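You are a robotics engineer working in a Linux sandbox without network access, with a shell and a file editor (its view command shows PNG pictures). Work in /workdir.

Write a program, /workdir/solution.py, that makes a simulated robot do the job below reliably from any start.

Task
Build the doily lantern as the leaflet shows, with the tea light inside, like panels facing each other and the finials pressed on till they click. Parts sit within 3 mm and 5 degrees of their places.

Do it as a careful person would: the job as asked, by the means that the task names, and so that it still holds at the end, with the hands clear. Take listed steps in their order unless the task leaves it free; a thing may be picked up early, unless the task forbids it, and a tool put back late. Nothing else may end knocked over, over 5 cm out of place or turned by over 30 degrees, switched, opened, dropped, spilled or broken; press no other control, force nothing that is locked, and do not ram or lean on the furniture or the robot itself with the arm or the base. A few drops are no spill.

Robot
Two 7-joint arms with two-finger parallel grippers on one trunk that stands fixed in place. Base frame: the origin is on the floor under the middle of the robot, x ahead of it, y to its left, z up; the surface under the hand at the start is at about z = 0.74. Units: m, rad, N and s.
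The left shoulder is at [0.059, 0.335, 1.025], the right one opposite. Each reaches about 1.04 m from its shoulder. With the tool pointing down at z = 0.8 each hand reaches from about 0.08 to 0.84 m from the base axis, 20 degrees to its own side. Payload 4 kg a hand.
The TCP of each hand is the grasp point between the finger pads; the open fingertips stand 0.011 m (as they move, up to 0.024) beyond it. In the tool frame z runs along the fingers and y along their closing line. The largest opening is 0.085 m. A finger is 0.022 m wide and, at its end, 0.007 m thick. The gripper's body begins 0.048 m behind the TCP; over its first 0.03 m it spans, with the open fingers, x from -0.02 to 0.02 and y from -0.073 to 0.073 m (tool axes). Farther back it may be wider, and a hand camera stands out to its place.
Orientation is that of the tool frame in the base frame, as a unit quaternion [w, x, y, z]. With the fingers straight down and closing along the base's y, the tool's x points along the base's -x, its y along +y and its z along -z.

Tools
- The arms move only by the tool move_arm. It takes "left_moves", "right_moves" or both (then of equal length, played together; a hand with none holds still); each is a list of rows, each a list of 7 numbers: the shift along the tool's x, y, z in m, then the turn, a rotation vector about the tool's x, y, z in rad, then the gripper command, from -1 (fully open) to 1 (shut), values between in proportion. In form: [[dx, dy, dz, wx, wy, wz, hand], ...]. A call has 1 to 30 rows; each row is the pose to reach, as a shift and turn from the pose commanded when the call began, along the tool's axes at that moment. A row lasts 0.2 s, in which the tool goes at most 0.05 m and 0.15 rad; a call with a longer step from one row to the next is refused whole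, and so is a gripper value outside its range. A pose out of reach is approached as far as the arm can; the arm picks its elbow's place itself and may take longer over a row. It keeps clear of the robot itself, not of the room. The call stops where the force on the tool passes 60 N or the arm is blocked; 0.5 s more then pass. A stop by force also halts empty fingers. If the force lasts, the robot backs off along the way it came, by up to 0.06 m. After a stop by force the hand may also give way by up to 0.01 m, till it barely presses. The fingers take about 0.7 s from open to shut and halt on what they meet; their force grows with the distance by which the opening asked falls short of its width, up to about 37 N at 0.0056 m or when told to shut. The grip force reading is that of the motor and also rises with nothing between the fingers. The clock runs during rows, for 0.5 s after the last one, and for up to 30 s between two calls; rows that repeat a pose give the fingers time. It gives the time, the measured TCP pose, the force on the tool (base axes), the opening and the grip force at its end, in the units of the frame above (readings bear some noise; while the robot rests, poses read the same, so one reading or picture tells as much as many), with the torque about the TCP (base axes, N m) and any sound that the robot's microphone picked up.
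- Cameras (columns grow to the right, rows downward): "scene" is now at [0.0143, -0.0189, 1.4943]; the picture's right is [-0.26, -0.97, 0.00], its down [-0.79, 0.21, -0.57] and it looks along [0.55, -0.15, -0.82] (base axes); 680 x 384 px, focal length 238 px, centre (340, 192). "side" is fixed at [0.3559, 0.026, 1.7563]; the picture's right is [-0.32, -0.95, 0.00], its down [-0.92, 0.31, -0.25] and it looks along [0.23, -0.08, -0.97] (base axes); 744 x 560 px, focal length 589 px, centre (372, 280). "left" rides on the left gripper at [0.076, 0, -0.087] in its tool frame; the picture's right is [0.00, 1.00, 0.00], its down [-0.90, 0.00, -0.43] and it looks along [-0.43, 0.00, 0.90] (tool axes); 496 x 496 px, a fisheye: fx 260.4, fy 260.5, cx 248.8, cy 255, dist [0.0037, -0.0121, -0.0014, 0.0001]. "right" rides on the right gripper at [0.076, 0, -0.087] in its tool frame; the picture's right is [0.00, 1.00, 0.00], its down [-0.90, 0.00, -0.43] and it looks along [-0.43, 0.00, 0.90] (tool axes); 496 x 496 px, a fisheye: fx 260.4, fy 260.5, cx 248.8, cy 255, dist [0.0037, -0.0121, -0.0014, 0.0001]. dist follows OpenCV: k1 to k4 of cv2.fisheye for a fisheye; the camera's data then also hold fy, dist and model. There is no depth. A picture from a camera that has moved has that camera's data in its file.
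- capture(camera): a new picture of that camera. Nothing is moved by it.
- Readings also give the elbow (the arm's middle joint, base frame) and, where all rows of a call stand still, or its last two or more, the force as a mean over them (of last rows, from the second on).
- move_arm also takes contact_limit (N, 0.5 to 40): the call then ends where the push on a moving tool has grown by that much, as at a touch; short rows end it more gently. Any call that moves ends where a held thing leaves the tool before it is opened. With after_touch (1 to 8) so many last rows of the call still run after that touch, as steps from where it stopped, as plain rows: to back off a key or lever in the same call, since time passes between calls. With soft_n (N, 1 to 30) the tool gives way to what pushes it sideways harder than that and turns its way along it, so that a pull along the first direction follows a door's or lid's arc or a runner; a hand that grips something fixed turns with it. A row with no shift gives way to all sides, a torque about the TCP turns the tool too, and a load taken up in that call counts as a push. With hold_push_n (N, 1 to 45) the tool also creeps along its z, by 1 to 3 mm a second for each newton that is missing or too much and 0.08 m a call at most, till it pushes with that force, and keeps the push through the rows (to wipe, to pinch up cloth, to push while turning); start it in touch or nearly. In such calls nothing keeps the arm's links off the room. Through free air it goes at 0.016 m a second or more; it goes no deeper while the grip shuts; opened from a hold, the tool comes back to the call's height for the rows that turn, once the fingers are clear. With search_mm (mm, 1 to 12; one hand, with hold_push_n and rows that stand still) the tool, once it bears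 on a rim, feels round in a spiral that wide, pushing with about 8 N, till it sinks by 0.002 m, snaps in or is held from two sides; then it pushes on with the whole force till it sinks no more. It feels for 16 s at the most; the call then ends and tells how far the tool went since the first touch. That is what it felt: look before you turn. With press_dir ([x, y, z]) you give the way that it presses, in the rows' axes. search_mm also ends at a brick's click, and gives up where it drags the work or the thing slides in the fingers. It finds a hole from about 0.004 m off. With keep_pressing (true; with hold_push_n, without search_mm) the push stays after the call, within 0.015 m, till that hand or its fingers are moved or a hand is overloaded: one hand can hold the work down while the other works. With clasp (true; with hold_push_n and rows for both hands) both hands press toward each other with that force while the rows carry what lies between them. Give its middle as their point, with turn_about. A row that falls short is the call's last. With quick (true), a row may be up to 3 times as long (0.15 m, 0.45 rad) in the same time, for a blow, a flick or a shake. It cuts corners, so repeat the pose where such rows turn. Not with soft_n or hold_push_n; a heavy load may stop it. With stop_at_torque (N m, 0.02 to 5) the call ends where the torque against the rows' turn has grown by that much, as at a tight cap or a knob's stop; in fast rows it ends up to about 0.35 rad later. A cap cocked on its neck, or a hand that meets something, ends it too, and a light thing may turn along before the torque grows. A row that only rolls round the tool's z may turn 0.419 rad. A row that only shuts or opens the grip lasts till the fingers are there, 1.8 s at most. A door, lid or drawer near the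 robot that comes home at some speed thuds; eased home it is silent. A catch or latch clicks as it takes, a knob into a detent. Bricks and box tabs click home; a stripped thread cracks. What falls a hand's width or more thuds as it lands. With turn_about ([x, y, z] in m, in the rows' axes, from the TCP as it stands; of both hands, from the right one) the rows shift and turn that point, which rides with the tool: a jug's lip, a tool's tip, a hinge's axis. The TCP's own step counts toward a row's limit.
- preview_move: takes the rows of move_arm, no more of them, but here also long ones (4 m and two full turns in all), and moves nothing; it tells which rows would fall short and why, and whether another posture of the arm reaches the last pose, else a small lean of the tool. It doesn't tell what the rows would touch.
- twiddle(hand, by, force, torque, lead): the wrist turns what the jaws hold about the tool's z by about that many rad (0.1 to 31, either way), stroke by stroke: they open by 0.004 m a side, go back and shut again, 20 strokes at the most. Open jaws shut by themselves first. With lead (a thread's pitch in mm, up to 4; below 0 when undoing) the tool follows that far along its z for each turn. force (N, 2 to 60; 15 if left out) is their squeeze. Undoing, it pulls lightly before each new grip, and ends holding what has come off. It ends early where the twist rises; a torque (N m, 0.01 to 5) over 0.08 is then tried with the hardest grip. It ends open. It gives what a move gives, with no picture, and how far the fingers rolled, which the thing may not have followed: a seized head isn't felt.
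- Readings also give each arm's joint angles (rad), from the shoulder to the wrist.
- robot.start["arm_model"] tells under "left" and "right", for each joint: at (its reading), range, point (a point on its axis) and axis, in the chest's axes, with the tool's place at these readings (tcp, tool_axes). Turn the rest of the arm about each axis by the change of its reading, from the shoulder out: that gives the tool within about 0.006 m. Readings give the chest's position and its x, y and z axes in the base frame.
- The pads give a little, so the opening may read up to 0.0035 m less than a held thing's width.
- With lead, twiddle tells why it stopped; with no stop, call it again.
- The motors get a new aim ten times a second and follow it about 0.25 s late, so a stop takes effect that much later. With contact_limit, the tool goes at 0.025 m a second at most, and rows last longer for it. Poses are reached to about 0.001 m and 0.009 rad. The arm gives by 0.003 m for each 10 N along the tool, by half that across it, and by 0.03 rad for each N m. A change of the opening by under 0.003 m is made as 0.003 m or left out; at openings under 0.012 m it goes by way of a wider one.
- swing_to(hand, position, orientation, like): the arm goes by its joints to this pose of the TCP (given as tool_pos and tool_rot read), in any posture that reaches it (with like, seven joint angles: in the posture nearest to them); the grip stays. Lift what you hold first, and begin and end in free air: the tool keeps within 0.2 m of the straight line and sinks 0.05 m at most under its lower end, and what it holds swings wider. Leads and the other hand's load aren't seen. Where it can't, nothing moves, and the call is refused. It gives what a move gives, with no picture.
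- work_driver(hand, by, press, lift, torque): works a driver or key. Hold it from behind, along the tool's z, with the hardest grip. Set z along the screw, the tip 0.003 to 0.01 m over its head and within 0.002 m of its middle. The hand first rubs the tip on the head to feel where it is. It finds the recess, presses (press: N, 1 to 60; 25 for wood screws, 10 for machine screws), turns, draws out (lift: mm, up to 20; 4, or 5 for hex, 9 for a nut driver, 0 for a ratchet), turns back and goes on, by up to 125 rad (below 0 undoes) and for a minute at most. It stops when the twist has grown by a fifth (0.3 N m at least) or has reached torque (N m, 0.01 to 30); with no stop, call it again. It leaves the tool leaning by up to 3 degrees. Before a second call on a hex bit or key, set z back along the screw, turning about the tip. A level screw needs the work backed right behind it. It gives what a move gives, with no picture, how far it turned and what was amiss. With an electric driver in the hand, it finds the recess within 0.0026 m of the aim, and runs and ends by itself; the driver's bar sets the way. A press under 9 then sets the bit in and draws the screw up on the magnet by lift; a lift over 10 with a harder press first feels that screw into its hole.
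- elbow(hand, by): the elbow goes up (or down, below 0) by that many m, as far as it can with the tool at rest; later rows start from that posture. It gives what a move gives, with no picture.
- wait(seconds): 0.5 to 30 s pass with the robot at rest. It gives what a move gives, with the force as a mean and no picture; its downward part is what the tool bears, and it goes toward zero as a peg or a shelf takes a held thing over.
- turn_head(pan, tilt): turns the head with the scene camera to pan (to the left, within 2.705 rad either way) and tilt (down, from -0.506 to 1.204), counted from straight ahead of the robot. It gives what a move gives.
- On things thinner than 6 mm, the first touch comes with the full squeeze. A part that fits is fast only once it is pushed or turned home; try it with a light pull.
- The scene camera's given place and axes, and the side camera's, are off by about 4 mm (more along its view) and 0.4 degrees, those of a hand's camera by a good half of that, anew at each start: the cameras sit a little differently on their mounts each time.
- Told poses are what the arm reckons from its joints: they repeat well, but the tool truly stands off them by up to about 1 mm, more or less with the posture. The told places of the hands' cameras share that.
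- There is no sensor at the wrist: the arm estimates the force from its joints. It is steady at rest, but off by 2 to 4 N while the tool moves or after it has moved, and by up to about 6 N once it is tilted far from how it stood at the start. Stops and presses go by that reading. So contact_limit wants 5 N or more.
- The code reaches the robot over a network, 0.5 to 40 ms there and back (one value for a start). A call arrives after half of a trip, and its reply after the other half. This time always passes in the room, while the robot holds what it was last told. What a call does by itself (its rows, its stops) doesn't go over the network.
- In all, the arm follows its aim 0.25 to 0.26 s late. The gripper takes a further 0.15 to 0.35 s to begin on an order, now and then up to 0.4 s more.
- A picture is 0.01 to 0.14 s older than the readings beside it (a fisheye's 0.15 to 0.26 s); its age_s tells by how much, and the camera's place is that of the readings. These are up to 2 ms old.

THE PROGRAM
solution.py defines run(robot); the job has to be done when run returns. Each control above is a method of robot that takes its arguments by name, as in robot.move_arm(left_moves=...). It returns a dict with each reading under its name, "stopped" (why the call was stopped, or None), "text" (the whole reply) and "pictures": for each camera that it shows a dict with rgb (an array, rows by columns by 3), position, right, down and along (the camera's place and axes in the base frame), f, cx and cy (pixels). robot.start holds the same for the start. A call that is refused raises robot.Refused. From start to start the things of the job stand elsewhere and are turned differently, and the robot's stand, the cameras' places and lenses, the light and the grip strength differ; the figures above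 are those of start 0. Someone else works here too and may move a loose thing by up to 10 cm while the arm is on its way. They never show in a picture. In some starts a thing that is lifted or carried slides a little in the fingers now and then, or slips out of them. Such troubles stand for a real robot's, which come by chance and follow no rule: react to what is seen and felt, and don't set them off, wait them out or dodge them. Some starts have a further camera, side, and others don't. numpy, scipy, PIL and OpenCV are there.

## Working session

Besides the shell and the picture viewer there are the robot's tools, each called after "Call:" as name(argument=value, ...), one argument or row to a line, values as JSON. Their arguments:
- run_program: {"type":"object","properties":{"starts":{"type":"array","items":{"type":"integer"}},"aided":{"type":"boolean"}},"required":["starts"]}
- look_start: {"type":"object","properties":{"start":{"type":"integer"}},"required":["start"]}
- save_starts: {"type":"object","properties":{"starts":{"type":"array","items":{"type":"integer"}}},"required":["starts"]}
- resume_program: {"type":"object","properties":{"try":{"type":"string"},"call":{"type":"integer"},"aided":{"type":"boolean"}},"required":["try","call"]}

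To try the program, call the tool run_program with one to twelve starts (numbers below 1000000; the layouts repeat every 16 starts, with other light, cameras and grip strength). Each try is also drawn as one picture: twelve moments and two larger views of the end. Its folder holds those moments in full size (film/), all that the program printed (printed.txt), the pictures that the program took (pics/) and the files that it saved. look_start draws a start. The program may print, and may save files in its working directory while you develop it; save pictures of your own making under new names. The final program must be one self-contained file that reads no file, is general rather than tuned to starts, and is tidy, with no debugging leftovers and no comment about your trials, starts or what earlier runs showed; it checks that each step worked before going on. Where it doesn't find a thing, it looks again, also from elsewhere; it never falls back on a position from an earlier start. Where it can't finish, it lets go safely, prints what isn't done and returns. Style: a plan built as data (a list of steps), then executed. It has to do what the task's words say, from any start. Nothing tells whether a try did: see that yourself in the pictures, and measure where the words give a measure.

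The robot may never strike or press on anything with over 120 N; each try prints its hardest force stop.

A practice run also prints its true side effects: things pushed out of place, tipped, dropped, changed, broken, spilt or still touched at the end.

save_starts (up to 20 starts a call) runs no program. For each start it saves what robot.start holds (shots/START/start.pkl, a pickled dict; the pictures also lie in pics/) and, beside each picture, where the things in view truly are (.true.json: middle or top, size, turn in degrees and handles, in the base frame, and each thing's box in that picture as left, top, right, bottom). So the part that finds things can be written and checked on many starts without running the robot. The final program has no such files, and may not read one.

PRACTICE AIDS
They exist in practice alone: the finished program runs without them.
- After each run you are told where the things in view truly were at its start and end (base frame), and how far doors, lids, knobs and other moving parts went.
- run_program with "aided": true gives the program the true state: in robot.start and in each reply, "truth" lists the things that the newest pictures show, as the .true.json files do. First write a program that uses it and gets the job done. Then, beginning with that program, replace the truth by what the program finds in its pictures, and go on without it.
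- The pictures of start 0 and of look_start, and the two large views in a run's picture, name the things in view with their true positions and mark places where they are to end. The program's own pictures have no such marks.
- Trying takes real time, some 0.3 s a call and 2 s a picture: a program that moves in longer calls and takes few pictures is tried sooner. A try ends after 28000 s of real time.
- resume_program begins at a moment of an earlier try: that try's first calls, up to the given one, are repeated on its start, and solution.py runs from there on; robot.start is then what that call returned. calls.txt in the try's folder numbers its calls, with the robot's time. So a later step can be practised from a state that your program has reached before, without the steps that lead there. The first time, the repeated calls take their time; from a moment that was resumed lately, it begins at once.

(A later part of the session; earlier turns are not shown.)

```bash
cd /workdir/dev; cat p4_space.py p5_find.py
```

```text
# ---------------------------------------------------------------- free space and ways through it

LINK_RADII = np.array([.062, .052, .048])
WRIST_END = 0.135
TRUNK = 0.16
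BOX_CORNERS = np.array(list(itertools.product((0, 1), repeat=3)))


def box_distance(points, boxes):
    """For each box, the signed distance of the nearest point."""
    if not len(points):
        return np.full(len(boxes), np.inf)
    out = np.abs(points[:, None] - boxes.mean(1)) - (boxes[:, 1] - boxes[:, 0]) / 2
    return (norm(np.maximum(out, 0)) + np.minimum(out.max(-1), 0)).min(0)


def box_corners(boxes):
    return boxes[:, BOX_CORNERS, np.arange(3)]


def segment_distance(points, a, b):
    along = np.clip((points - a) @ (b - a) / norm(b - a) ** 2, 0, 1)
    return norm(points - a - along[:, None] * (b - a))


@functools.lru_cache(None)
def hand_skin(width):
    return Shape(*[box(*zip(lo, hi), BLACK, edged=False) for lo, hi in hand_boxes(width)]).skin


def arm_line(hand, T, elbow):
    """Shoulder, elbow, wrist and the end of the wrist's link."""
    return np.array([hand.kinematics.shoulder, elbow, *apply(T, [-EZ * hand.kinematics.wrist, -EZ * WRIST_END])])


def home(hand):
    """The pose, posture and elbow of a parked arm: on its own side, high over the table's near edge."""
    T = pose((0.34, 0.38 * hand.side, 1.10), DOWN)
    q, elbow = hand.kinematics.inverse(T)[:2]
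    return T, q[len(q) // 2], elbow[len(q) // 2]


class Space:
    """What one arm has to keep clear of: things, walls, the table and the other arm, as it stands or once parked."""

    def __init__(self, scene, hand, ignore=(), parked=False, sinking=0.0, extra=(), beside=None):
        self.hand, self.walls, other = hand, scene.walls, hand.other
        T, elbow = beside or (home(other)[::2] if parked else (other.T, other.elbow))
        tools = [raised(T, -depth) for depth in np.linspace(0, sinking, int(sinking / .04) + 1)]
        self.blinds = [(hand_shape(round(other.width, 3)), T)]
        clouds = [apply(b.T, b.shape.skin) for b in [*scene.bodies, *scene.lids, *extra]
                  if b not in ignore and hand.load not in b.lineage() and not (parked and b.held)]
        self.points = np.vstack(clouds + [apply(T, hand_skin(round(other.width, 2))) for T in tools])
        lines = [arm_line(other, T, elbow) for T in tools]
        self.links = np.vstack([np.linspace(a, b, 12) for line in lines for a, b in zip(line, line[1:])])
        self.link_radii = np.tile(np.repeat(LINK_RADII, 12), len(lines))

    def box_gaps(self, T, boxes):
        """How far each box, given in the frame T, is from the nearest obstacle."""
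        local = apply(inv(T), self.points)
        local = local[np.all((local > boxes[:, 0].min(0) - .03) & (local < boxes[:, 1].max(0) + .03), 1)]
        corners = apply(T, box_corners(boxes))
        gaps = [box_distance(local, boxes), corners[..., 2].min(1) - TABLE, corners[..., 0].min(1) - TRUNK,
                (corners @ self.walls[:, :3].T + self.walls[:, 3]).min((1, 2))]
        for radius in np.unique(self.link_radii):
            gaps.append(box_distance(apply(inv(T), self.links[self.link_radii == radius]), boxes) - radius - .02)
        return np.min(gaps, 0)

    def off_walls(self, joints):
        """How far joints of the arm are from the walls and from the trunk."""
        trunk = np.maximum(joints[..., 0] - .08, self.hand.side * joints[..., 1] - .20)
        return np.minimum((joints @ self.walls[:, :3].T + self.walls[:, 3]).min(-1), trunk)

    def link_gaps(self, T, elbow):
        line = arm_line(self.hand, T, elbow)
        high = self.points[self.points[:, 2] > line[1:, 2].min() - 0.1]
        gaps = []
        for a, b, radius in zip(line, line[1:], LINK_RADII):
            near = np.r_[segment_distance(high, a, b), segment_distance(self.links, a, b) - self.link_radii - .02,
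                         self.off_walls(b), b[2] - TABLE]
            gaps.append(near.min() - radius)
        return np.array(gaps)

    def gaps(self, T, elbow, width, load=None):
        """Clearance of each piece of the gripper, the arm and the load, a shape at a pose in the tool frame."""
        gaps = [self.box_gaps(T, hand_boxes(width)), self.link_gaps(T, elbow)]
        if load:
            gaps.append(self.box_gaps(T @ load.local, load.shape.boxes))
        return np.concatenate(gaps)

    def posture(self, poses, widths, margin=0.0):
        """The best posture for a run of nearby poses, as its cost and the joint angles at the first one."""
        kinematics, cost, solutions = self.hand.kinematics, 0, []
        for T in poses:
            q, elbow, _, room = kinematics.inverse(T)
            to_wall = self.off_walls(elbow) - LINK_RADII[0]
            wrapped = np.abs(q - solutions[0][0]).max(1) > 1.2 if solutions else False
            cost = np.maximum(cost, np.where((room < 0.1) | (to_wall < 0.02) | wrapped, np.inf,
                                             3 * np.exp(-np.maximum(room, 0) / 0.15) + np.exp(-to_wall / 0.03)))
            if np.isinf(cost).all():
                return np.inf, None
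            solutions.append((q, elbow))
        across = max(0, -self.hand.side * poses[0][1, 3] - 0.08)
        cost = cost + 0.4 * (kinematics.SWIVELS - 0.2 * self.hand.side) ** 2 + 3 * across
        best = np.argmin(cost + 0.01 * np.abs(solutions[0][0] - self.hand.q).max(1))
        cost = cost[best]
        for T, (_, elbow) in zip(poses[::-1], solutions[::-1]):
            gaps = np.min([self.gaps(T, elbow[best], width) for width in widths], 0) - margin
            gaps[[2, 3, 6, 7]] -= 0.004
            gaps[8:] -= 0.008
            if gaps.min() < 0:
                return np.inf, None
            cost += 0.3 * np.exp(-gaps / 0.005).sum() / len(poses)
        return cost, solutions[0][0][best]

    def clear(self, a, b, margin):
        """Whether the arm stays clear while its joints go from a to b."""
        hand = self.hand
        q = np.linspace(a, b, int(np.abs(b - a) @ (.7, .7, .5, .6, .35, .45, .12) / 0.02) + 2)
        joints, _, tools = hand.kinematics.forward(q)
        order = np.random.default_rng(0).permutation(len(q))
        return all(np.all(self.gaps(tools[i], joints[i, 3], hand.width, hand.load) > margin) for i in order)

    def routes(self, q):
        """Chains of postures that lead clear of everything from the present one to q, the shortest first."""
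        hand, start = self.hand, self.hand.q
        joints, _, tools = hand.kinematics.forward(np.array([start, q]))
        at_ends = np.minimum(*[self.gaps(T, j[3], hand.width, hand.load) for T, j in zip(tools, joints)])
        margin = np.minimum(at_ends - 0.004, 0.022)
        lift = -np.eye(7)[1] * hand.kinematics.signs[1]
        fold = np.eye(7)[3] * hand.kinematics.signs[3]
        chains = [[]]
        for up in [a * lift + b * fold for a, b in ((.08, 0), (.16, 0), (.26, 0), (.3, .2), (.42, .15), (.55, .35))]:
            chains += [[(start + q) / 2 + up], [start + up], [q + up], [start + up, q + up]]
        for up in (.3 * lift + .2 * fold, .55 * lift + .35 * fold):
            chains += [[start + up, np.r_[start[:k], q[k:]] + up, q + up] for k in (6, 4)]
            chains += [[start + up, np.r_[q[:k], start[k:]] + up, q + up] for k in (6, 4)]
        for chain in chains:
            chain = [start] + [hand.kinematics.within(v) for v in chain] + [q]
            if all(self.clear(a, b, margin) for a, b in zip(chain, chain[1:])):
                yield chain
        yield from self.detours(start, q, margin)

    def detours(self, start, goal, margin):
        """Grows random chains of rising postures from both ends, and yields those that meet."""
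        kinematics, random, trees = self.hand.kinematics, np.random.default_rng(0), [[[start]], [[goal]]]
        for k in range(500):
            near, far = trees[k % 2], trees[1 - k % 2]
            chain = near[random.integers(len(near))]
            q = kinematics.within(chain[-1] + random.normal(size=7) * (.2, .2, .2, .3, .4, .3, .4))
            old, new = kinematics.forward(np.array([chain[-1], q]))[2][:, :3, 3]
            if new[2] > min(old[2], 1.0) and new[0] > .25 and self.clear(chain[-1], q, margin):
                near.append(chain + [q])
                rest = min(far, key=lambda other: norm(other[-1] - q))
                if self.clear(q, rest[-1], margin):
                    yield (near[-1] + rest[::-1])[::-1 if k % 2 else 1]


def follow(hand, a, b, T, splits=5):
    """Swings from the posture a to b, where the tool is at T; in halves if it would sag, swing wide or is refused."""
    points = hand.kinematics.forward(np.linspace(a, b, 15))[2][:, :3, 3]
    sag = points[[0, -1], 2].min() - points[:, 2].min()
    wide = segment_distance(points, points[0], points[-1] + 1e-6).max()
    if sag < 0.03 and wide < 0.12:
        try:
            return hand.swing(T, b)
        except hand.rig.robot.Refused:
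            if splits <= 0:
                raise
    middle = (a + b) / 2
    follow(hand, a, middle, hand.kinematics.tool_at(middle), splits - 1)
    follow(hand, middle, b, T, splits - 1)


def try_routes(scene, hand, T, q):
    """Takes the tool through free air to T in the posture q, if there is a way; says whether there was."""
    for _ in range(3):
        for chain in itertools.islice(Space(scene, hand).routes(q), 4):
            try:
                for a, b in zip(chain, chain[1:]):
                    follow(hand, a, b, T if b is q else hand.kinematics.tool_at(b))
                return True
            except hand.rig.robot.Refused:
                if norm(hand.q - chain[0]) > 0.02:
                    break
        else:
            break
    return False


def park(scene, hand):
    """Takes a hand home; says whether it got there."""
    T, q, _ = home(hand)
    q[6] = np.clip(hand.q[6], -2.7, 2.7)
    return gap(hand.T, T)[0] < 0.03 or try_routes(scene, hand, hand.kinematics.tool_at(q), q)


def travel(scene, hand, T, q):
    """Parks the other arm and takes this one to T in the posture q."""
    if not park(scene, hand.other):
        park(scene, hand)
        park(scene, hand.other)
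    if not (try_routes(scene, hand, T, q) or park(scene, hand) and try_routes(scene, hand, T, q)):
        raise Trouble(f'the {hand.name} arm found no free way')


def camera_at(target, distance, azimuth, pitch):
    """The tool pose at which the hand's camera looks at a point, pitched that far below the horizontal."""
    C = tool_axes(azimuth, 64.5 * DEG - pitch) @ LENS
    return pose(target - C[:3, 2] * distance, C) @ inv(LENS)


# ---------------------------------------------------------------- finding things

WOOD, YELLOW, PAPER, BARE = (BROWN, DARK), (TAN, BRASS), (PINK, BLUE), (WHITE,)


def grid(xs, ys, zs):
    return np.array(list(itertools.product(*map(np.atleast_1d, (xs, ys, zs)))))


def face(x, y, z):
    return grid(np.linspace(-x, x, int(x / .01) + 2), np.linspace(-y, y, int(y / .01) + 2), z)


def border(x, y, z):
    points = face(x, y, z)
    return points[np.isclose(np.abs(points[:, 0]), x) | np.isclose(np.abs(points[:, 1]), y)]


def circle(radius, z):
    return np.array([(radius * np.cos(a), radius * np.sin(a), z) for a in np.arange(8) * np.pi / 4])


PANEL_PROBES = [(PAPER + (TAN,), .3, grid((-.025, 0, .025), 0, (.05, .09))),
                (PAPER, .2, grid((-.025, .025), 0, (.05, .09))),
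                ((TAN,), .2, grid((-.036, .036), 0, (.05, .09)))]
PROBES = {
    'base': [(WOOD, 1, face(.058, .058, DECK)), ((DARK,), .4, grid((-PITCH, PITCH), (-PITCH, PITCH), DECK)),
             (YELLOW, .4, circle(.0206, .035)), (BARE, .6, border(.076, .076, DECK))],
    'roof': [(WOOD, 1, face(.058, .058, .007)), ((BRASS,), .6, circle(.004, .042)),
             (BARE, .6, border(.074, .074, .007))],
    'post': [((TAN,), .5, grid(0, 0, (.04, .07, .1, .125)))],
    'pink panel': PANEL_PROBES,
    'blue panel': PANEL_PROBES,
    'post rack': [(WOOD, .6, face(.022, .087, .02)), (BARE, .3, border(.040, .105, .02))],
    'panel rack': [(WOOD, .6, face(.04, .071, .0185)), (BARE, .3, border(.057, .089, .0185))],
    'finial': [((BRASS,), 1, grid(0, 0, (.006, .010, .014))), (YELLOW, .5, grid(0, 0, (.002, .019)))],
    'tea light': [(YELLOW, 1, grid(0, 0, (.024, .028))), (BARE, 1, circle(.016, .017))],
}


def lone_panel_probes(paper):
    rim, outside = [border(.036 + d, .0508 + d, 0)[::2, (0, 2, 1)] + EZ * PANEL_HEIGHT / 2 for d in (0, .011)]
    window = grid((-.026, -.012, .012, .026), 0, (.012, .02, .089, .097))
    return [((paper,), .6, window), ((paper, TAN), .6, window), ((TAN,), 1, rim), (BARE, .3, outside)]


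LONE_PROBES = {
    'post': [((TAN,), 1, grid((-.005, .005), (-.005, .005), np.linspace(.004, .126, 6))),
             ((TAN,), .1, grid(0, 0, (.136, .144))), (BARE, .15, grid(0, 0, (-.012, .16)))],
    'pink panel': lone_panel_probes(PINK),
    'blue panel': lone_panel_probes(BLUE),
    'roof': [(WOOD, 1, grid(np.linspace(-.06, .06, 5), np.linspace(-.06, .06, 5), .004)),
             ((BRASS,), .3, circle(.004, .042)), (BARE, .5, border(.074, .074, .004)[::3])],
    'finial': PROBES['finial'],
}


def evidence(views, wanted, points, slack=0.5):
    """How far the views agree that the points have a wanted colour, within slack pixels: 1 for yes, -1 for bare table."""
    value = np.full(len(COLOURS), -0.3)
    value[[WHITE, TEAL]], value[list(wanted)] = -1, 1
    total = count = 0
    for view in views:
        seen, distance, telling = view.probe(points, wanted)
        total, count = total + telling * np.maximum(value[seen], 1 - distance / slack), count + telling
    return total / np.maximum(count, min(len(views), 2))


def search(views, bodies, area, turns, cell):
    """Slides and turns a group of bodies over an area (low and high corner), best matches first.

    Yields a score up to 1 and the motion that takes the group there.
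    """
    pivot = apply(bodies[0].T, bodies[0].shape.middle) * (1, 1, 0)
    layers = {}
    for body in bodies:
        for wanted, weight, points in PROBES[body.name]:
            for p in apply(body.T, points) - pivot:
                layers.setdefault((wanted, round(p[2] / .004) * .004), []).append((*p[:2], weight / len(points)))
    probes = np.vstack(list(layers.values()))
    pad = int(norm(probes[:, :2]).max() / cell) + 2
    nx, ny = ((np.asarray(area[1]) - area[0]) / cell).astype(int) + 1
    xy = np.moveaxis(np.mgrid[-pad:nx + pad, -pad:ny + pad], 0, -1) * cell + area[0]
    scores = np.zeros((len(turns), nx, ny), np.float32)
    for (wanted, z), layer in layers.items():
        seen = evidence(views, wanted, np.dstack([xy, np.full(xy.shape[:2], z)])).astype(np.float32)
        layer = np.array(layer)
        for score, angle in zip(scores, turns):
            cells = (layer[:, :2] @ turn(EZ, angle)[:2, :2].T / cell).round().astype(int) + pad
            for (i, j), weight in zip(cells, layer[:, 2] / probes[:, 2].sum()):
                score += float(weight) * seen[i:i + nx, j:j + ny]
    scores = 0.7 * scores + 0.3 * ndimage.uniform_filter(scores, (1, 3, 3))
    best, xy = scores.max(0), xy[pad:-pad, pad:-pad]
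    while best.max() > 0:
        i, j = np.unravel_index(best.argmax(), best.shape)
        yield best[i, j], flat_pose(*xy[i, j], 0, turns[scores[:, i, j].argmax()]) @ pose(-pivot)
        best[norm(xy - xy[i, j]) < 0.6 * bodies[0].shape.radius + 0.008] = 0


def resemblance(views, name, poses, slack):
    """How well the views' colours match a part at each of the poses; up to 1."""
    probes = LONE_PROBES[name]
    place = lambda points: points @ np.swapaxes(poses[:, :3, :3], 1, 2) + poses[:, None, :3, 3]
    scores = [evidence(views, wanted, place(points), slack).mean(1) for wanted, _, points in probes]
    sunk = TABLE - place(box_corners(SHAPES[name].boxes).reshape(-1, 3))[..., 2].min(1)
    return np.average(scores, 0, [weight for _, weight, _ in probes]) - 20 * np.maximum(sunk - .003, 0)


def tumble(views, body, area, count=9000, keep=50, brood=20):
    """Poses in any attitude and at any height at which a part matches the views' colours, the best first."""
    middle, random = body.shape.middle, np.random.default_rng(SEED)
    wanted, _, points = LONE_PROBES[body.name][0]
    cells = grid(*[np.arange(*span, .006) for span in (*np.transpose(area), (TABLE + .003, TABLE + .19))])
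    odds = np.maximum(evidence(views, wanted, cells, 8), 1e-3) ** 3
    cells = random.choice(cells, count, p=odds / odds.sum())
    poses = np.tile(np.eye(4), (count, 1, 1))
    square = Rotation.create_group('O').as_matrix()
    poses[:, :3, :3] = rotations(EZ, random.uniform(0, np.pi / 2, count)) @ random.choice(square, count)
    poses[::2, :3, :3] = Rotation.random(count // 2, SEED).as_matrix()
    poses[:, :3, 3] = cells - np.einsum('nij,nj->ni', poses[:, :3, :3], random.choice(points, count))
    poses = poses[np.argsort(-resemblance(views, body.name, poses, 10))[:keep]]
    for size in np.geomspace(1, .08, 20):
        steps = random.normal(size=(2, keep * brood, 3)) * np.tile(np.linspace(0, size, brood), keep)[:, None]
        moves = np.tile(np.eye(4), (keep * brood, 1, 1))
        moves[:, :3, :3] = Rotation.from_rotvec(steps[0] * 15 * DEG).as_matrix()
        moves[:, :3, 3] = middle + steps[1] * .12 * body.shape.radius - moves[:, :3, :3] @ middle
        poses = np.repeat(poses, brood, 0) @ moves
        scores = resemblance(views, body.name, poses, 1 + 9 * size)
        best = scores.reshape(keep, brood).argmax(1) + brood * np.arange(keep)
        poses, scores = poses[best], scores[best]
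    found = []
    for T in poses[np.argsort(-scores)]:
        if all(norm(apply(T, middle) - apply(other, middle)) > .012 for other in found):
            found.append(T)
    return found


SEED = 0
def find_leaflet(views, nearest):
    """The leaflet's pose: that of the leaning plane on which the views agree best about its print."""
    feet, ys, heights = np.arange(nearest, nearest + .25, .005), np.arange(-.70, .20, .005), np.arange(.015, .2, .005)
    points = grid(feet, ys, heights).reshape(len(feet), len(ys), -1, 3)
    points[..., 0] += points[..., 2] * np.tan(LEAFLET_LEAN)
    inks = []
    for view in views:
        ink = cv2.GaussianBlur(view.image[..., 1], (0, 0), 1.2) - cv2.GaussianBlur(view.image[..., 1], (0, 0), 5)
        pixels = view.project(points + EZ * TABLE)
        open_view = view.inside(pixels, 12) & (view.sample((pixels - 2) / 4, np.isinf(view.nearest) * 1.0) > .5)
        inks.append(view.sample(pixels, np.clip(ink, -.08, .08)) * open_view)
    agreement = (np.sum(inks, 0) ** 2 - np.sum(np.square(inks), 0)).sum(2)
    agreement = ndimage.uniform_filter1d(agreement, int(.38 / .005), axis=1, mode='constant')
    i, j = np.unravel_index(agreement.argmax(), agreement.shape)
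    return pose((feet[i], ys[j], TABLE)) @ turn(EY, LEAFLET_LEAN)


def table_edge(views):
    """How far the table goes to the right."""
    ys = np.arange(-.45, -.95, -.005)
    bare = evidence(views, BARE, grid(np.arange(.36, .74, .02), ys, TABLE)).reshape(-1, len(ys))
    return ys[np.argmax(np.cumsum(np.percentile(bare, 70, axis=0) - 0.3))]


def groove_turn(views, post, scene):
    """The quarter turns that bring a post's x and y axes onto its grooved faces, and how sure that is."""
    across = np.array([-6.2, -1.4, -.7, 0, .7, 1.4, 6.2]) * MM
    darkness = np.zeros(4)
    for k, view in itertools.product(range(4), views):
        T = post.seen_at(view) @ turn(EZ, k * np.pi / 2)
        points = apply(T, grid(.009, across, np.arange(.04, .125, .008))).reshape(len(across), -1, 3)
        rows = view.shows(scene, points).all(0)
        pixels = view.project(points[:, rows])
        if rows.sum() > 2 and T[:3, 0] @ unit(view.eye - points.mean((0, 1))) > 0.15:
            light = view.sample(pixels).sum(-1).mean(1)
            width = norm(pixels[0] - pixels[-1]).mean()
            contrast = 1 - light[1:-1].min() / light[[0, -1]].mean()
            weight = np.clip((width - 6) / 2, 0, 1) * np.sqrt(rows.mean())
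            darkness[k] += weight * np.clip(contrast / 0.1 - 1.4, -1, 1)
    scores = darkness + np.roll(darkness, -1) - darkness.sum() / 2
    return int(scores.argmax()), np.diff(np.sort(scores))[-1]


def paper_colour(views, panel, scene):
    votes = np.zeros(len(COLOURS))
    for view in views:
        points = apply(panel.seen_at(view), grid((-.026, -.02, .02, .026), (-.0017, .0017), (.03, .06, .085, .093)))
        column, row = view.project(points[view.shows(scene, points)]).round().astype(int).T
        votes += np.bincount(view.classes[row, column], minlength=len(COLOURS))
    return 'pink panel' if votes[PINK] > votes[BLUE] else 'blue panel'
```

```bash
cd /workdir/dev; cat p6_scene.py p7_grips.py
```

```text
# ---------------------------------------------------------------- what is on the table

SURVEY = [('left', (.44, .04, 1.12), 50, 52), ('left', (.44, .04, 1.12), 0, 52), ('left', (.58, .16, 1.13), -110, 60),
          ('left', (.44, .34, 1.12), -30, 50), ('right', (.56, -.16, 1.12), -70, 58),
          ('right', (.57, -.30, 1.12), -15, 60), ('right', (.43, -.38, 1.11), 25, 54),
          ('right', (.54, -.12, 1.12), 90, 52)]
SECOND_SURVEY = [('left', (.36, .20, 1.10), 10, 45), ('left', (.52, -.05, 1.10), -40, 58),
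                 ('left', (.62, .30, 1.10), -70, 50), ('right', (.36, -.15, 1.10), -25, 45),
                 ('right', (.62, -.36, 1.10), 40, 60), ('right', (.62, -.10, 1.10), 60, 56)]
WORK_AREA = np.array([(.28, -.66), (.90, .42)])
DROP_AREA = np.array([(.20, -.72), (.95, .55)])
ON_TABLE = spread((5, 5, .2), (.05, .05, 3))
LEAST_SCORE = {'post rack': .5, 'panel rack': .25, 'base': .45, 'roof': .62, 'finial': .62, 'tea light': .7}
LEAST_SHARE = 0.55


def part(name, local, parent=None):
    return Body(name, SHAPES[name], local, parent)


def level_spread(body, shift=5, angle=3):
    """Prior deviations of a body that may slide and turn on a level face."""
    up = np.abs(body.T[2, :3]) > 0.7
    return spread(np.where(up, .25, shift), np.where(up, angle, .1))


def laid_flat(shape, T):
    """The pose on the table with a level face that is nearest to T."""
    k = np.abs(T[2, :3]).argmax()
    axis = T[:3, k] * np.sign(T[2, k])
    T = about(apply(T, shape.middle), turn(unit(np.cross(axis, EZ)), np.arccos(min(axis[2], 1)))) @ T
    return raised(T, TABLE - apply(T, shape.corners)[:, 2].min())


def lookalikes(body):
    """The poses that colours alone can hardly tell from the body's."""
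    middle = body.shape.middle
    if body.name == 'post':
        level = body.T @ turn(EZ, heading(body.T[2, :2]))
        return [level @ about(middle, turn(EX, flip * DEG)) @ turn(EZ, roll * DEG)
                for flip in (0, 180) for roll in (0, 30, 60)]
    if body.name == 'finial':
        return [pose(body.middle, R) @ pose(-middle) for R in [np.eye(4)] + [spin @ LYING for spin in spins(6)]]
    return [shifted(body.T, body.T[:3, k] * d) for k, d in ((0, 0), (1, .003), (1, -.003), (2, .004), (2, -.004))]


def walls(far, right):
    """The planes that bound the arms' room: one leaning back from the table at far, one upright at right."""
    back = -rotation(EY * LEAFLET_LEAN)[:, 0]
    return np.array([[*back, -back @ (far, 0, TABLE)], [0, 1, 0, -right]])


def lid(area, height):
    """An obstacle that keeps the arms above an area in which things may stand anywhere."""
    shape = Shape(box(area[:, 0], area[:, 1], (height - MM, height), WHITE, edged=False))
    shape.skin = thinned(shape.skin, .02)
    return Body('lid', shape, np.eye(4))


class Scene:
    """The things on the table, as far as they have been seen."""

    def __init__(self, rig):
        self.rig, self.walls, self.bodies = rig, walls(.74, -.58), []
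        self.lids = [lid(np.array([(.33, -.55), (.90, .50)]), .93)]

    def named(self, *names):
        return [b for b in self.bodies if b.name in names]

    def riders(self, body):
        return [b for b in self.bodies if body in b.lineage()[1:]]

    def look_from(self, hand, T):
        q = Space(self, hand, parked=True).posture([T], [hand.width])[1]
        if q is None or hand.load:
            return []
        travel(self, hand, T, q)
        return self.rig.look(hand.name)

    def look_around(self, places):
        views = []
        for name, lens, azimuth, pitch in places:
            hand = self.rig.hands[name]
            views += self.look_from(hand, camera_at(np.array(lens), 0, azimuth * DEG, pitch * DEG))
        return views

    def survey(self):
        """Finds the whole kit, and how the hands' cameras sit."""
        views = self.look_around(SURVEY)
        try:
            self.identify(views)
        except Trouble:
            self.bodies = []
            self.identify(views + self.look_around(SECOND_SURVEY))
        self.lids = []
        self.read_grooves(self.named('post'), views)

    def is_free(self, body, T):
        """Whether a body at T would stand clear of the other things."""
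        others = [b for b in self.bodies if body not in b.lineage() and not b.held]
        points = np.vstack([apply(b.T, np.vstack([b.shape.skin, b.shape.middle])) for b in others] + [np.zeros((0, 3))])
        behind = [apply(inv(b.T), T[:3, 3]) for b in self.named('leaflet')]
        return (box_distance(apply(inv(T), points), body.shape.boxes).min() > -3 * MM
                and not any(x > 0 and abs(y) < .25 for x, y, _ in behind))

    def matches(self, views, body, area):
        """The scores and poses at which a body, with what it carries, could be in an area; the best first."""
        group, small, start = [body] + self.riders(body), body.shape.radius < 0.04, body.T
        period = {'base': 90, 'roof': 90, 'tea light': 1}.get(body.name, 180) if len(group) == 1 else 360
        turns = np.arange(0, period, 30 if small else 6) * DEG
        for score, motion in itertools.islice(search(views, group, area, turns, .003 if small else .005), 12):
            if self.is_free(body, motion @ start):
                body.put(motion @ start)
                near = body.middle[:2] + np.array([[-.012], [.012]])
                for _, nudge in itertools.islice(search(views, group, near, np.arange(-6, 7, 2) * DEG, .002), 1):
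                    yield score, nudge @ motion @ start

    def add(self, views, name, T, area=WORK_AREA, contents=()):
        body = part(name, raised(T, TABLE))
        self.bodies = self.bodies + [body] + [part(n, local, body) for n, local in contents]
        score, T = next(self.matches(views, body, area), (0, None))
        if score < LEAST_SCORE[name]:
            raise Trouble(f'the {name} was not found')
        body.put(T)
        return body

    def calibrate(self, views, free, anchors=(), reaches=(6, 4, 2.5)):
        hands = self.rig.hands.values()
        pads = [Body('pads', OPEN_PADS, np.eye(4), hand) for hand in hands]
        cameras = {**{h.mount: spread(2.5, .35) for h in hands}, **{v: spread(.3, .04) for v in views}}
        return fit(views, {**free, **cameras}, self.bodies, pads + list(anchors), reaches)

    def identify(self, views):
        self.bodies, upright = [], np.eye(4)
        for view in views:
            view.allow_for([])
        self.base, roof = self.add(views, 'base', upright), self.add(views, 'roof', upright)
        self.calibrate(views, {b: ON_TABLE for b in self.bodies})
        post_rack = self.add(views, 'post rack', upright,
                             contents=[('post', pose((0, .048 * k, RACK_FLOOR))) for k in np.arange(4) - 1.5])
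        panel_rack = self.add(views, 'panel rack', upright,
                              contents=[('pink panel', pose((0, .038 * k, RACK_FLOOR))) for k in np.arange(4) - 1.5])
        posts, panels = self.riders(post_rack), self.riders(panel_rack)
        free = {b: ON_TABLE for b in self.bodies if b.parent is None}
        self.calibrate(views, free, posts)
        for panel in panels:
            panel.name = paper_colour(views, panel, self.bodies)
            panel.shape = SHAPES[panel.name]
            self.find_lean(views, panel)
        if len(self.named('pink panel')) != 2:
            raise Trouble('the colours of the panels could not be told apart')
        free.update({b: spread((.7, .7, .3), (.2, .2, 1)) for b in posts})
        free.update({b: spread((1, 1, .3), (1, .2, 1)) for b in panels})
        self.calibrate(views, free, reaches=(2.5, 2))
        farthest = {b: apply(b.T, b.shape.corners)[:, 0].max() for b in self.bodies}
        leaflet = part('leaflet', find_leaflet(views, max(.68, farthest[roof] - .03)))
        self.bodies.append(leaflet)
        self.walls = walls(max(leaflet.T[0, 3], *farthest.values()) + .04, table_edge(views))
        area = np.array([WORK_AREA[0], (WORK_AREA[1, 0], max(post_rack.T[1, 3], panel_rack.T[1, 3]) + .06)])
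        finials = [self.add(views, 'finial', raised(LYING, .0079), area) for _ in range(4)]
        tea = self.add(views, 'tea light', upright, area)
        for finial in finials:
            self.orient(views, finial)
        fit(views, {tea: ON_TABLE}, self.bodies, reaches=(3, 2))

    def best_fit(self, views, body, poses, deviations, reaches=(5, 3, 2)):
        """Fits a body from each of these poses and keeps the best; returns the share of its outline found."""
        results, riders = [], self.riders(body)
        for T in poses:
            body.put(T, body.parent)
            results.append((share(fit(views, {body: deviations}, self.bodies, riders, reaches), body, *riders),
                            body.local))
        found, body.local = max(results, key=first)
        return found

    def find_lean(self, views, panel):
        """Finds to which side a panel leans in its slot."""
        return self.best_fit(views, panel, [levelled(panel.T) @ turn(EX, a * DEG) for a in (-3.5, 0, 3.5)],
                             spread((1, .7, .3), (1, .2, 1)), (4, 2.5, 2))

    def orient(self, views, body, count=6):
        """Finds which way round a lying finial points."""
        poses = [about(body.middle, spin) @ body.T for spin in spins(count)]
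        return self.best_fit(views, body, poses, level_spread(body, 3, 25), (3, 2, 1.5))

    def viewpoints(self, hand, points, azimuths, distances, pitches, space, dislike=lambda eye: 0, count=3):
        """The best few poses and postures from which a hand's camera sees the points, with their costs."""
        placed = [(b.shape, b.T) for b in self.bodies] + space.blinds
        target, options, best = points.mean(0) + EZ * 0.02, [], []
        for azimuth, distance, pitch in itertools.product(azimuths, distances, pitches):
            T = camera_at(target, distance, azimuth, pitch * DEG)
            options.append((4 * distance + dislike((T @ LENS)[:3, 3]), T))
        for cost, T in sorted(options, key=first):
            limit = best[-1][0] if len(best) == count else np.inf
            if cost < limit:
                effort, q = space.posture([T], [OPEN], margin=0.025)
                if cost + effort < limit:
                    cost += effort + 3 * (1 - in_sight(placed, (T @ LENS)[:3, 3], points).mean())
                    best = sorted(best + [(cost, hand, T, q)], key=first)[:count]
        return best

    def look_at(self, points, azimuths, distances=(.2, .25, .3), pitches=(35, 48, 60)):
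        """A view of the points by the empty hand that gets the best one."""
        options = [option for hand in self.rig.hands.values() if not hand.load for option in
                   self.viewpoints(hand, points, azimuths, distances, pitches, Space(self, hand, parked=True), count=1)]
        if not options:
            return []
        _, hand, T, q = min(options, key=first)
        hand.open_to(OPEN)
        travel(self, hand, T, q)
        return self.rig.look(hand.name)

    def confirm(self, views, body):
        """Measures a body and its carrier anew; they have to be about where they were."""
        carrier, before = body.lineage()[-1], body.T
        free = {body: level_spread(body, 1, 1), **{v: spread(.5, .05) for v in views}}
        free[carrier] = level_spread(carrier, 2.5, 10 if body.name == 'finial' else 1.5)
        others = [b for b in self.riders(carrier) if b is not body]
        tally = fit(views, free, self.bodies, others)
        found = share(tally, body)
        if body.name == 'finial':
            found = self.orient(views, body, 2)
        elif body is not carrier and body.name != 'post':
            found = self.find_lean(views, body)
        log('confirm', body.name, '%.2f %.2f' % (found, share(tally, carrier, *others)), show(inv(before) @ body.T))
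        if body is not carrier and share(tally, carrier, body, *others) < LEAST_SHARE:
            raise Astray(carrier, 'is not where it was')
        if found < LEAST_SHARE:
            raise Astray(body, 'is not where it was')

    def stayed(self, views, rack, slot, height):
        """Whether a rack still stands on the table after a part was drawn that high out of one of its slots."""
        start, inward = rack.T, unit((rack.T[:3, 3] - slot) * (1, 1, 0))
        edge = start[:3, 3] + inward * np.abs(rack.shape.corners[:, 1]).max()
        tipped = [about(edge, rotation(np.cross(EZ, inward) * h / norm(edge - slot))) @ start
                  for h in (height / 2, height)]
        hanging = self.best_fit(views, rack, tipped + [raised(start, height)], spread(2, (2, 1, 1)))
        risen = apply(rack.T @ inv(start), slot)[2] - slot[2]
        standing = self.best_fit(views, rack, [start], spread((2, 2, .2), (.1, .1, 1)))
        log('  rack standing %.2f hanging %.2f risen %.1f' % (standing, hanging, risen * 1000), show(inv(start) @ rack.T))
        if risen > .006 and hanging > standing + .1:
            rack.put(start)
            return False
        return True

    def circle_round(self, spot, radius, azimuths, distances, pitches):
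        points = spot + circle(radius, .01)
        return [view for azimuth in azimuths
                for view in self.look_at(points, (azimuth + np.arange(-40, 41, 20)) * DEG, distances, pitches)]

    def refind(self, body):
        """Looks for a thing that was moved or dropped: round its last place first, then everywhere."""
        start, spot, reach = (body.local, body.parent), np.r_[body.middle[:2], TABLE], np.array([[-1], [1]])
        height = max(apply(b.T, b.shape.corners)[:, 2].max() for b in [body] + self.riders(body))
        self.lids = [lid(spot[:2] + .15 * reach, min(height, TABLE + .19))]
        views = self.circle_round(spot, .08, (0, 110, -110), (.3, .36), (55, 70))
        for area in (np.clip(spot[:2] + .25 * reach, *DROP_AREA), DROP_AREA):
            if area is DROP_AREA:
                views += self.look_around(SURVEY)
            found = self.locate(views, body, area)
            if found > .35 and (found < .75 or body.parent is None and body.name in LONE_PROBES):
                close = self.circle_round(body.middle, body.shape.radius, (55, -55), (.22, .27), (45, 60))
                views += close
                found = self.locate(views[:3] + close if area is not DROP_AREA else views, body, body.middle[:2] + .1 * reach)
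            if found > .55:
                break
            body.local, body.parent = start
        else:
            raise Trouble(f'the {body.name} was not found again')
        self.lids = []
        if body.name == 'post' and body.parent is None:
            self.read_grooves([body], views)

    def locate(self, views, body, area):
        """Tries a body in its last seats, flat on the table and in free attitudes; returns how well the best fits."""
        results, lone = [(0, body.local, body.parent)], body.name in LONE_PROBES

        def note(outline, bonus):
            colours = resemblance(views, body.name, body.T[None], 2)[0] if lone else outline
            log('  match %.2f %.2f %.2f' % (outline, colours, bonus), body.parent and body.parent.name, show(body.T))
            results.append(((outline + colours) / 2 + bonus, body.local, body.parent))

        for view in views:
            view.allow_for([b for b in self.bodies if body not in b.lineage()])
        for seat in [seat for seat in (body.slot, body.seat) if seat and seat.parent]:
            body.put(seat.T, seat.parent)
            note(self.find_lean(views, body) if seat.parent.name == 'panel rack'
                 else self.best_fit(views, body, [seat.T], spread(1, 1)), .08)
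        body.put(pose(EZ * TABLE))
        for score, T in [] if lone else list(itertools.islice(self.matches(views, body, area), 3)):
            body.put(T)
            note(self.best_fit(views, body, [T], level_spread(body)), .3 * (score - 1))
        for T in tumble(views, body, area)[:3] if lone else []:
            body.put(T)
            found = self.best_fit(views, body, lookalikes(body), spread(4, 6), (6, 4, 2.5, 2))
            if self.is_free(body, body.T):
                note(found, -.04)
                flat = laid_flat(body.shape, body.T)
                if abs(apply(flat, body.shape.middle)[2] - body.middle[2]) < .006:
                    body.put(flat)
                    note(self.best_fit(views, body, [flat], level_spread(body)), 0)
        found, body.local, body.parent = max(results, key=first)
        log('refound', body.name, body.middle, show(body.T), '%.2f' % found)
        return found

    def read_grooves(self, posts, views=()):
        """Looks at posts from their corners until it is plain which of their faces have the grooves."""
        views, unsure = list(views), list(posts)
        for side in (45, -45, 25, -25, 70, -70):
            facing = wrap(heading(unsure[0].T[:, 1]), np.pi / 2)
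            points = np.array([apply(p.T, EZ * .107) for p in unsure])
            fresh = self.look_at(points, facing + (side + np.array([-10, 0, 10])) * DEG,
                                 pitches=(25, 35, 45))
            if fresh:
                fit(views + fresh, {**{p: level_spread(p, .7, 1) for p in posts}, fresh[0]: spread(1.5, .2)},
                    self.bodies, reaches=(4, 2.5, 2))
            views += fresh
            for post in list(unsure):
                quarters, certainty = groove_turn(views, post, self.bodies)
                log('groove', quarters, round(certainty, 2))
                if certainty > 0.6:
                    post.local = post.local @ turn(EZ, quarters * np.pi / 2)
                    unsure.remove(post)
            if not unsure:
                return
        raise Trouble('the grooves of a post could not be made out')


# ---------------------------------------------------------------- grips and the choice among them

class Grip:
    """Where the tool stands on a part: its fingertips reach depth past the origin of a frame on the part."""

    def __init__(self, frame, depth, width, opening, cost=0.0):
        self.width, self.opening, self.widths, self.cost = width, opening, (width, opening), cost
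        self.local = frame @ pose(EZ * (depth - tip_length(width)))


def on_axis(height, azimuth, tilt):
    return pose(EZ * height) @ tool_axes(azimuth * DEG, tilt * DEG)


def end_grip(tilt, lowest, width, opening, cost=0.0):
    """A grip from above whose lowest pad corner is at a given height of the part."""
    aside = .006 * np.clip(tilt / 24, -1, 1)
    frame = on_axis(lowest + (PAD - abs(aside)) * abs(np.sin(tilt * DEG)), 0, tilt) @ pose(-EX * aside)
    return Grip(frame, 0, width, opening, cost + (tilt / 20) ** 2)


def side_grips(azimuths, tilt, reach, lowest, *sizes):
    """Slanting grips that can take a part as it lies, since the pads go no more than reach past its axis."""
    s, c = np.sin(tilt * DEG), np.cos(tilt * DEG)
    depth = (reach - PAD * abs(c)) / s
    return [Grip(on_axis(lowest + depth * c + PAD * s, azimuth, sign * tilt), depth, *sizes)
            for azimuth in azimuths for sign in (1, -1)]


def post_sides(tilt, lowest, cost):
    return side_grips((0, 90, 180, 270), tilt, .0065, lowest, .018, .034, cost)


def panel_faces(x, z, tilts, depth, cost):
    """Grips on a panel's faces, for which the fingers come over a point of its outline."""
    return [Grip(pose(EX * x) @ on_axis(z, azimuth, sign * tilt), depth, .003, .018, cost)
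            for tilt in tilts for azimuth, sign in ((0, 1), (180, -1))]


def panel_edges(height, tilt, skew, cost):
    """Pinches across a panel's width, for which the fingertips reach only to the middle of its thickness."""
    s, c = np.sin(skew * DEG), np.cos(skew * DEG)
    depth = .041 * s - PAD / np.tan(tilt * DEG)
    return [Grip(on_axis(height, 90 + way * skew, sign * tilt), depth, .082 * c + .0032 * s, OPEN, cost)
            for sign in (1, -1) for way in ((1, -1) if skew else (1,))]


def finial_sides(tilt, lowest, cost):
    return side_grips([0], tilt, .0067, lowest, .0158, .032, cost)


GRIPS = {
    'base': [end_grip(tilt, DECK + .001, .0436, .062) for tilt in (-24, -16, -8, 0, 8, 16, 24)],
    'tea light': [end_grip(tilt, .0085, .038, .056) for tilt in (-32, -24, -16, -8, 0, 8, 16, 24, 32)],
    'post': [Grip(on_axis(.1235, azimuth, tilt), depth, .018, .034, cost + ((tilt - 15) / 40) ** 2)
             for azimuth in (0, 90, 180, 270) for tilt in (-52, -40, -25, -10, 5, 18, 30, 40, 52)
             for depth, cost in ((.022, 0), (.008, .6))],
    **dict.fromkeys(PANELS, [Grip(on_axis(PANEL_HEIGHT, 0, tilt), .022, .003, .018, ((tilt - 5) / 25) ** 2)
                             for tilt in (-30, -15, 0, 10, 20, 30)]),
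    'roof': [end_grip(tilt, .029, .022, .040) for tilt in (-36, -24, -12, 0, 12, 24, 36)],
    'finial': finial_sides(80, -.002, 0) + finial_sides(70, -.002, 0) + finial_sides(58, -.004, .2)
    + finial_sides(45, -.005, .4) + finial_sides(32, -.004, .2)
    + [end_grip(tilt, .002, .0158, .032, .3) for tilt in (-16, 0, 16)],
}
PICKING_GRIPS = {
    'post': [grip for tilt in (90, 65, 115, 40, 140) for lowest in (.045, .025, .004, .07)
             for grip in post_sides(tilt, lowest, abs(tilt - 90) / 80 + 8 * abs(lowest - .045))],
    **dict.fromkeys(PANELS, panel_faces(-.041, .0545, (90, 65), .02, 0) + panel_faces(-.041, .095, (90, 115), .012, .3)
                    + panel_faces(-.039, .107, (30, 45, 60), .02, .1) + panel_faces(-.028, .109, (0, -30), .012, .3)
                    + panel_faces(0, .109, (0, 25), .009, .5)
                    + [grip for height in (.04, .015, .06) for tilt, skew in ((90, 0), (70, 0), (50, 0), (90, 12), (90, 24))
                       for grip in panel_edges(height, tilt, skew, .6 + (90 - tilt) / 30 + skew / 20 + 8 * abs(height - .04))]),
    'finial': [grip for tilt in (90, 102, 115, 130, 145) for grip in finial_sides(tilt, -.003, (tilt - 90) / 100)]
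    + [Grip(pose(EZ * .011) @ turn(EX, a * DEG) @ DOWN @ pose(EX * x), .004, .022, .038, .8)
       for a in (90, -90) for x in (-.005, .005)],
}
FLIPS = spins(2) + [about(EZ * PANEL_HEIGHT / 2, turn(axis, np.pi)) for axis in (EX, EY)]
SYMMETRY = {'base': spins(4), 'roof': spins(4), 'tea light': spins(24), 'finial': spins(24), 'post': spins(1),
            **dict.fromkeys(PANELS, FLIPS)}
ROUND_HANDLED = ('base', 'roof')
RISE = {'base': .03, 'tea light': .045, 'post': .055, 'roof': .035, 'finial': .035, **dict.fromkeys(PANELS, .04)}


class Reach:
    """A way for a hand to be at a part: the tool's pose, the part's turn, and the pose and posture before that."""

    def __init__(self, cost=np.inf, T=None, spin=None, before=None, q=None):
        self.cost, self.T, self.spin, self.before, self.q = cost, T, spin, before, q


def above(tool, height):
    """The pose from which the fingers come down square to their closing line."""
    return shifted(tool, unit(EZ - tool[2, 1] * tool[:3, 1]) * height)


def reach(space, T, hold, widths, turns, rise, approach=raised):
    """The best way to have a part at T, turned in one of the ways given, with the tool at hold on it."""
    best, slant = Reach(), .15 if len(turns) > 4 else .7
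    for spin in turns:
        tool = T @ spin @ hold
        if tool[2, 2] < 0.1 and abs(tool[2, 1]) < slant:
            cost, q = space.posture([approach(tool, rise), tool], widths)
            if cost < best.cost:
                best = Reach(cost, tool, spin, approach(tool, rise), q)
    return best
```

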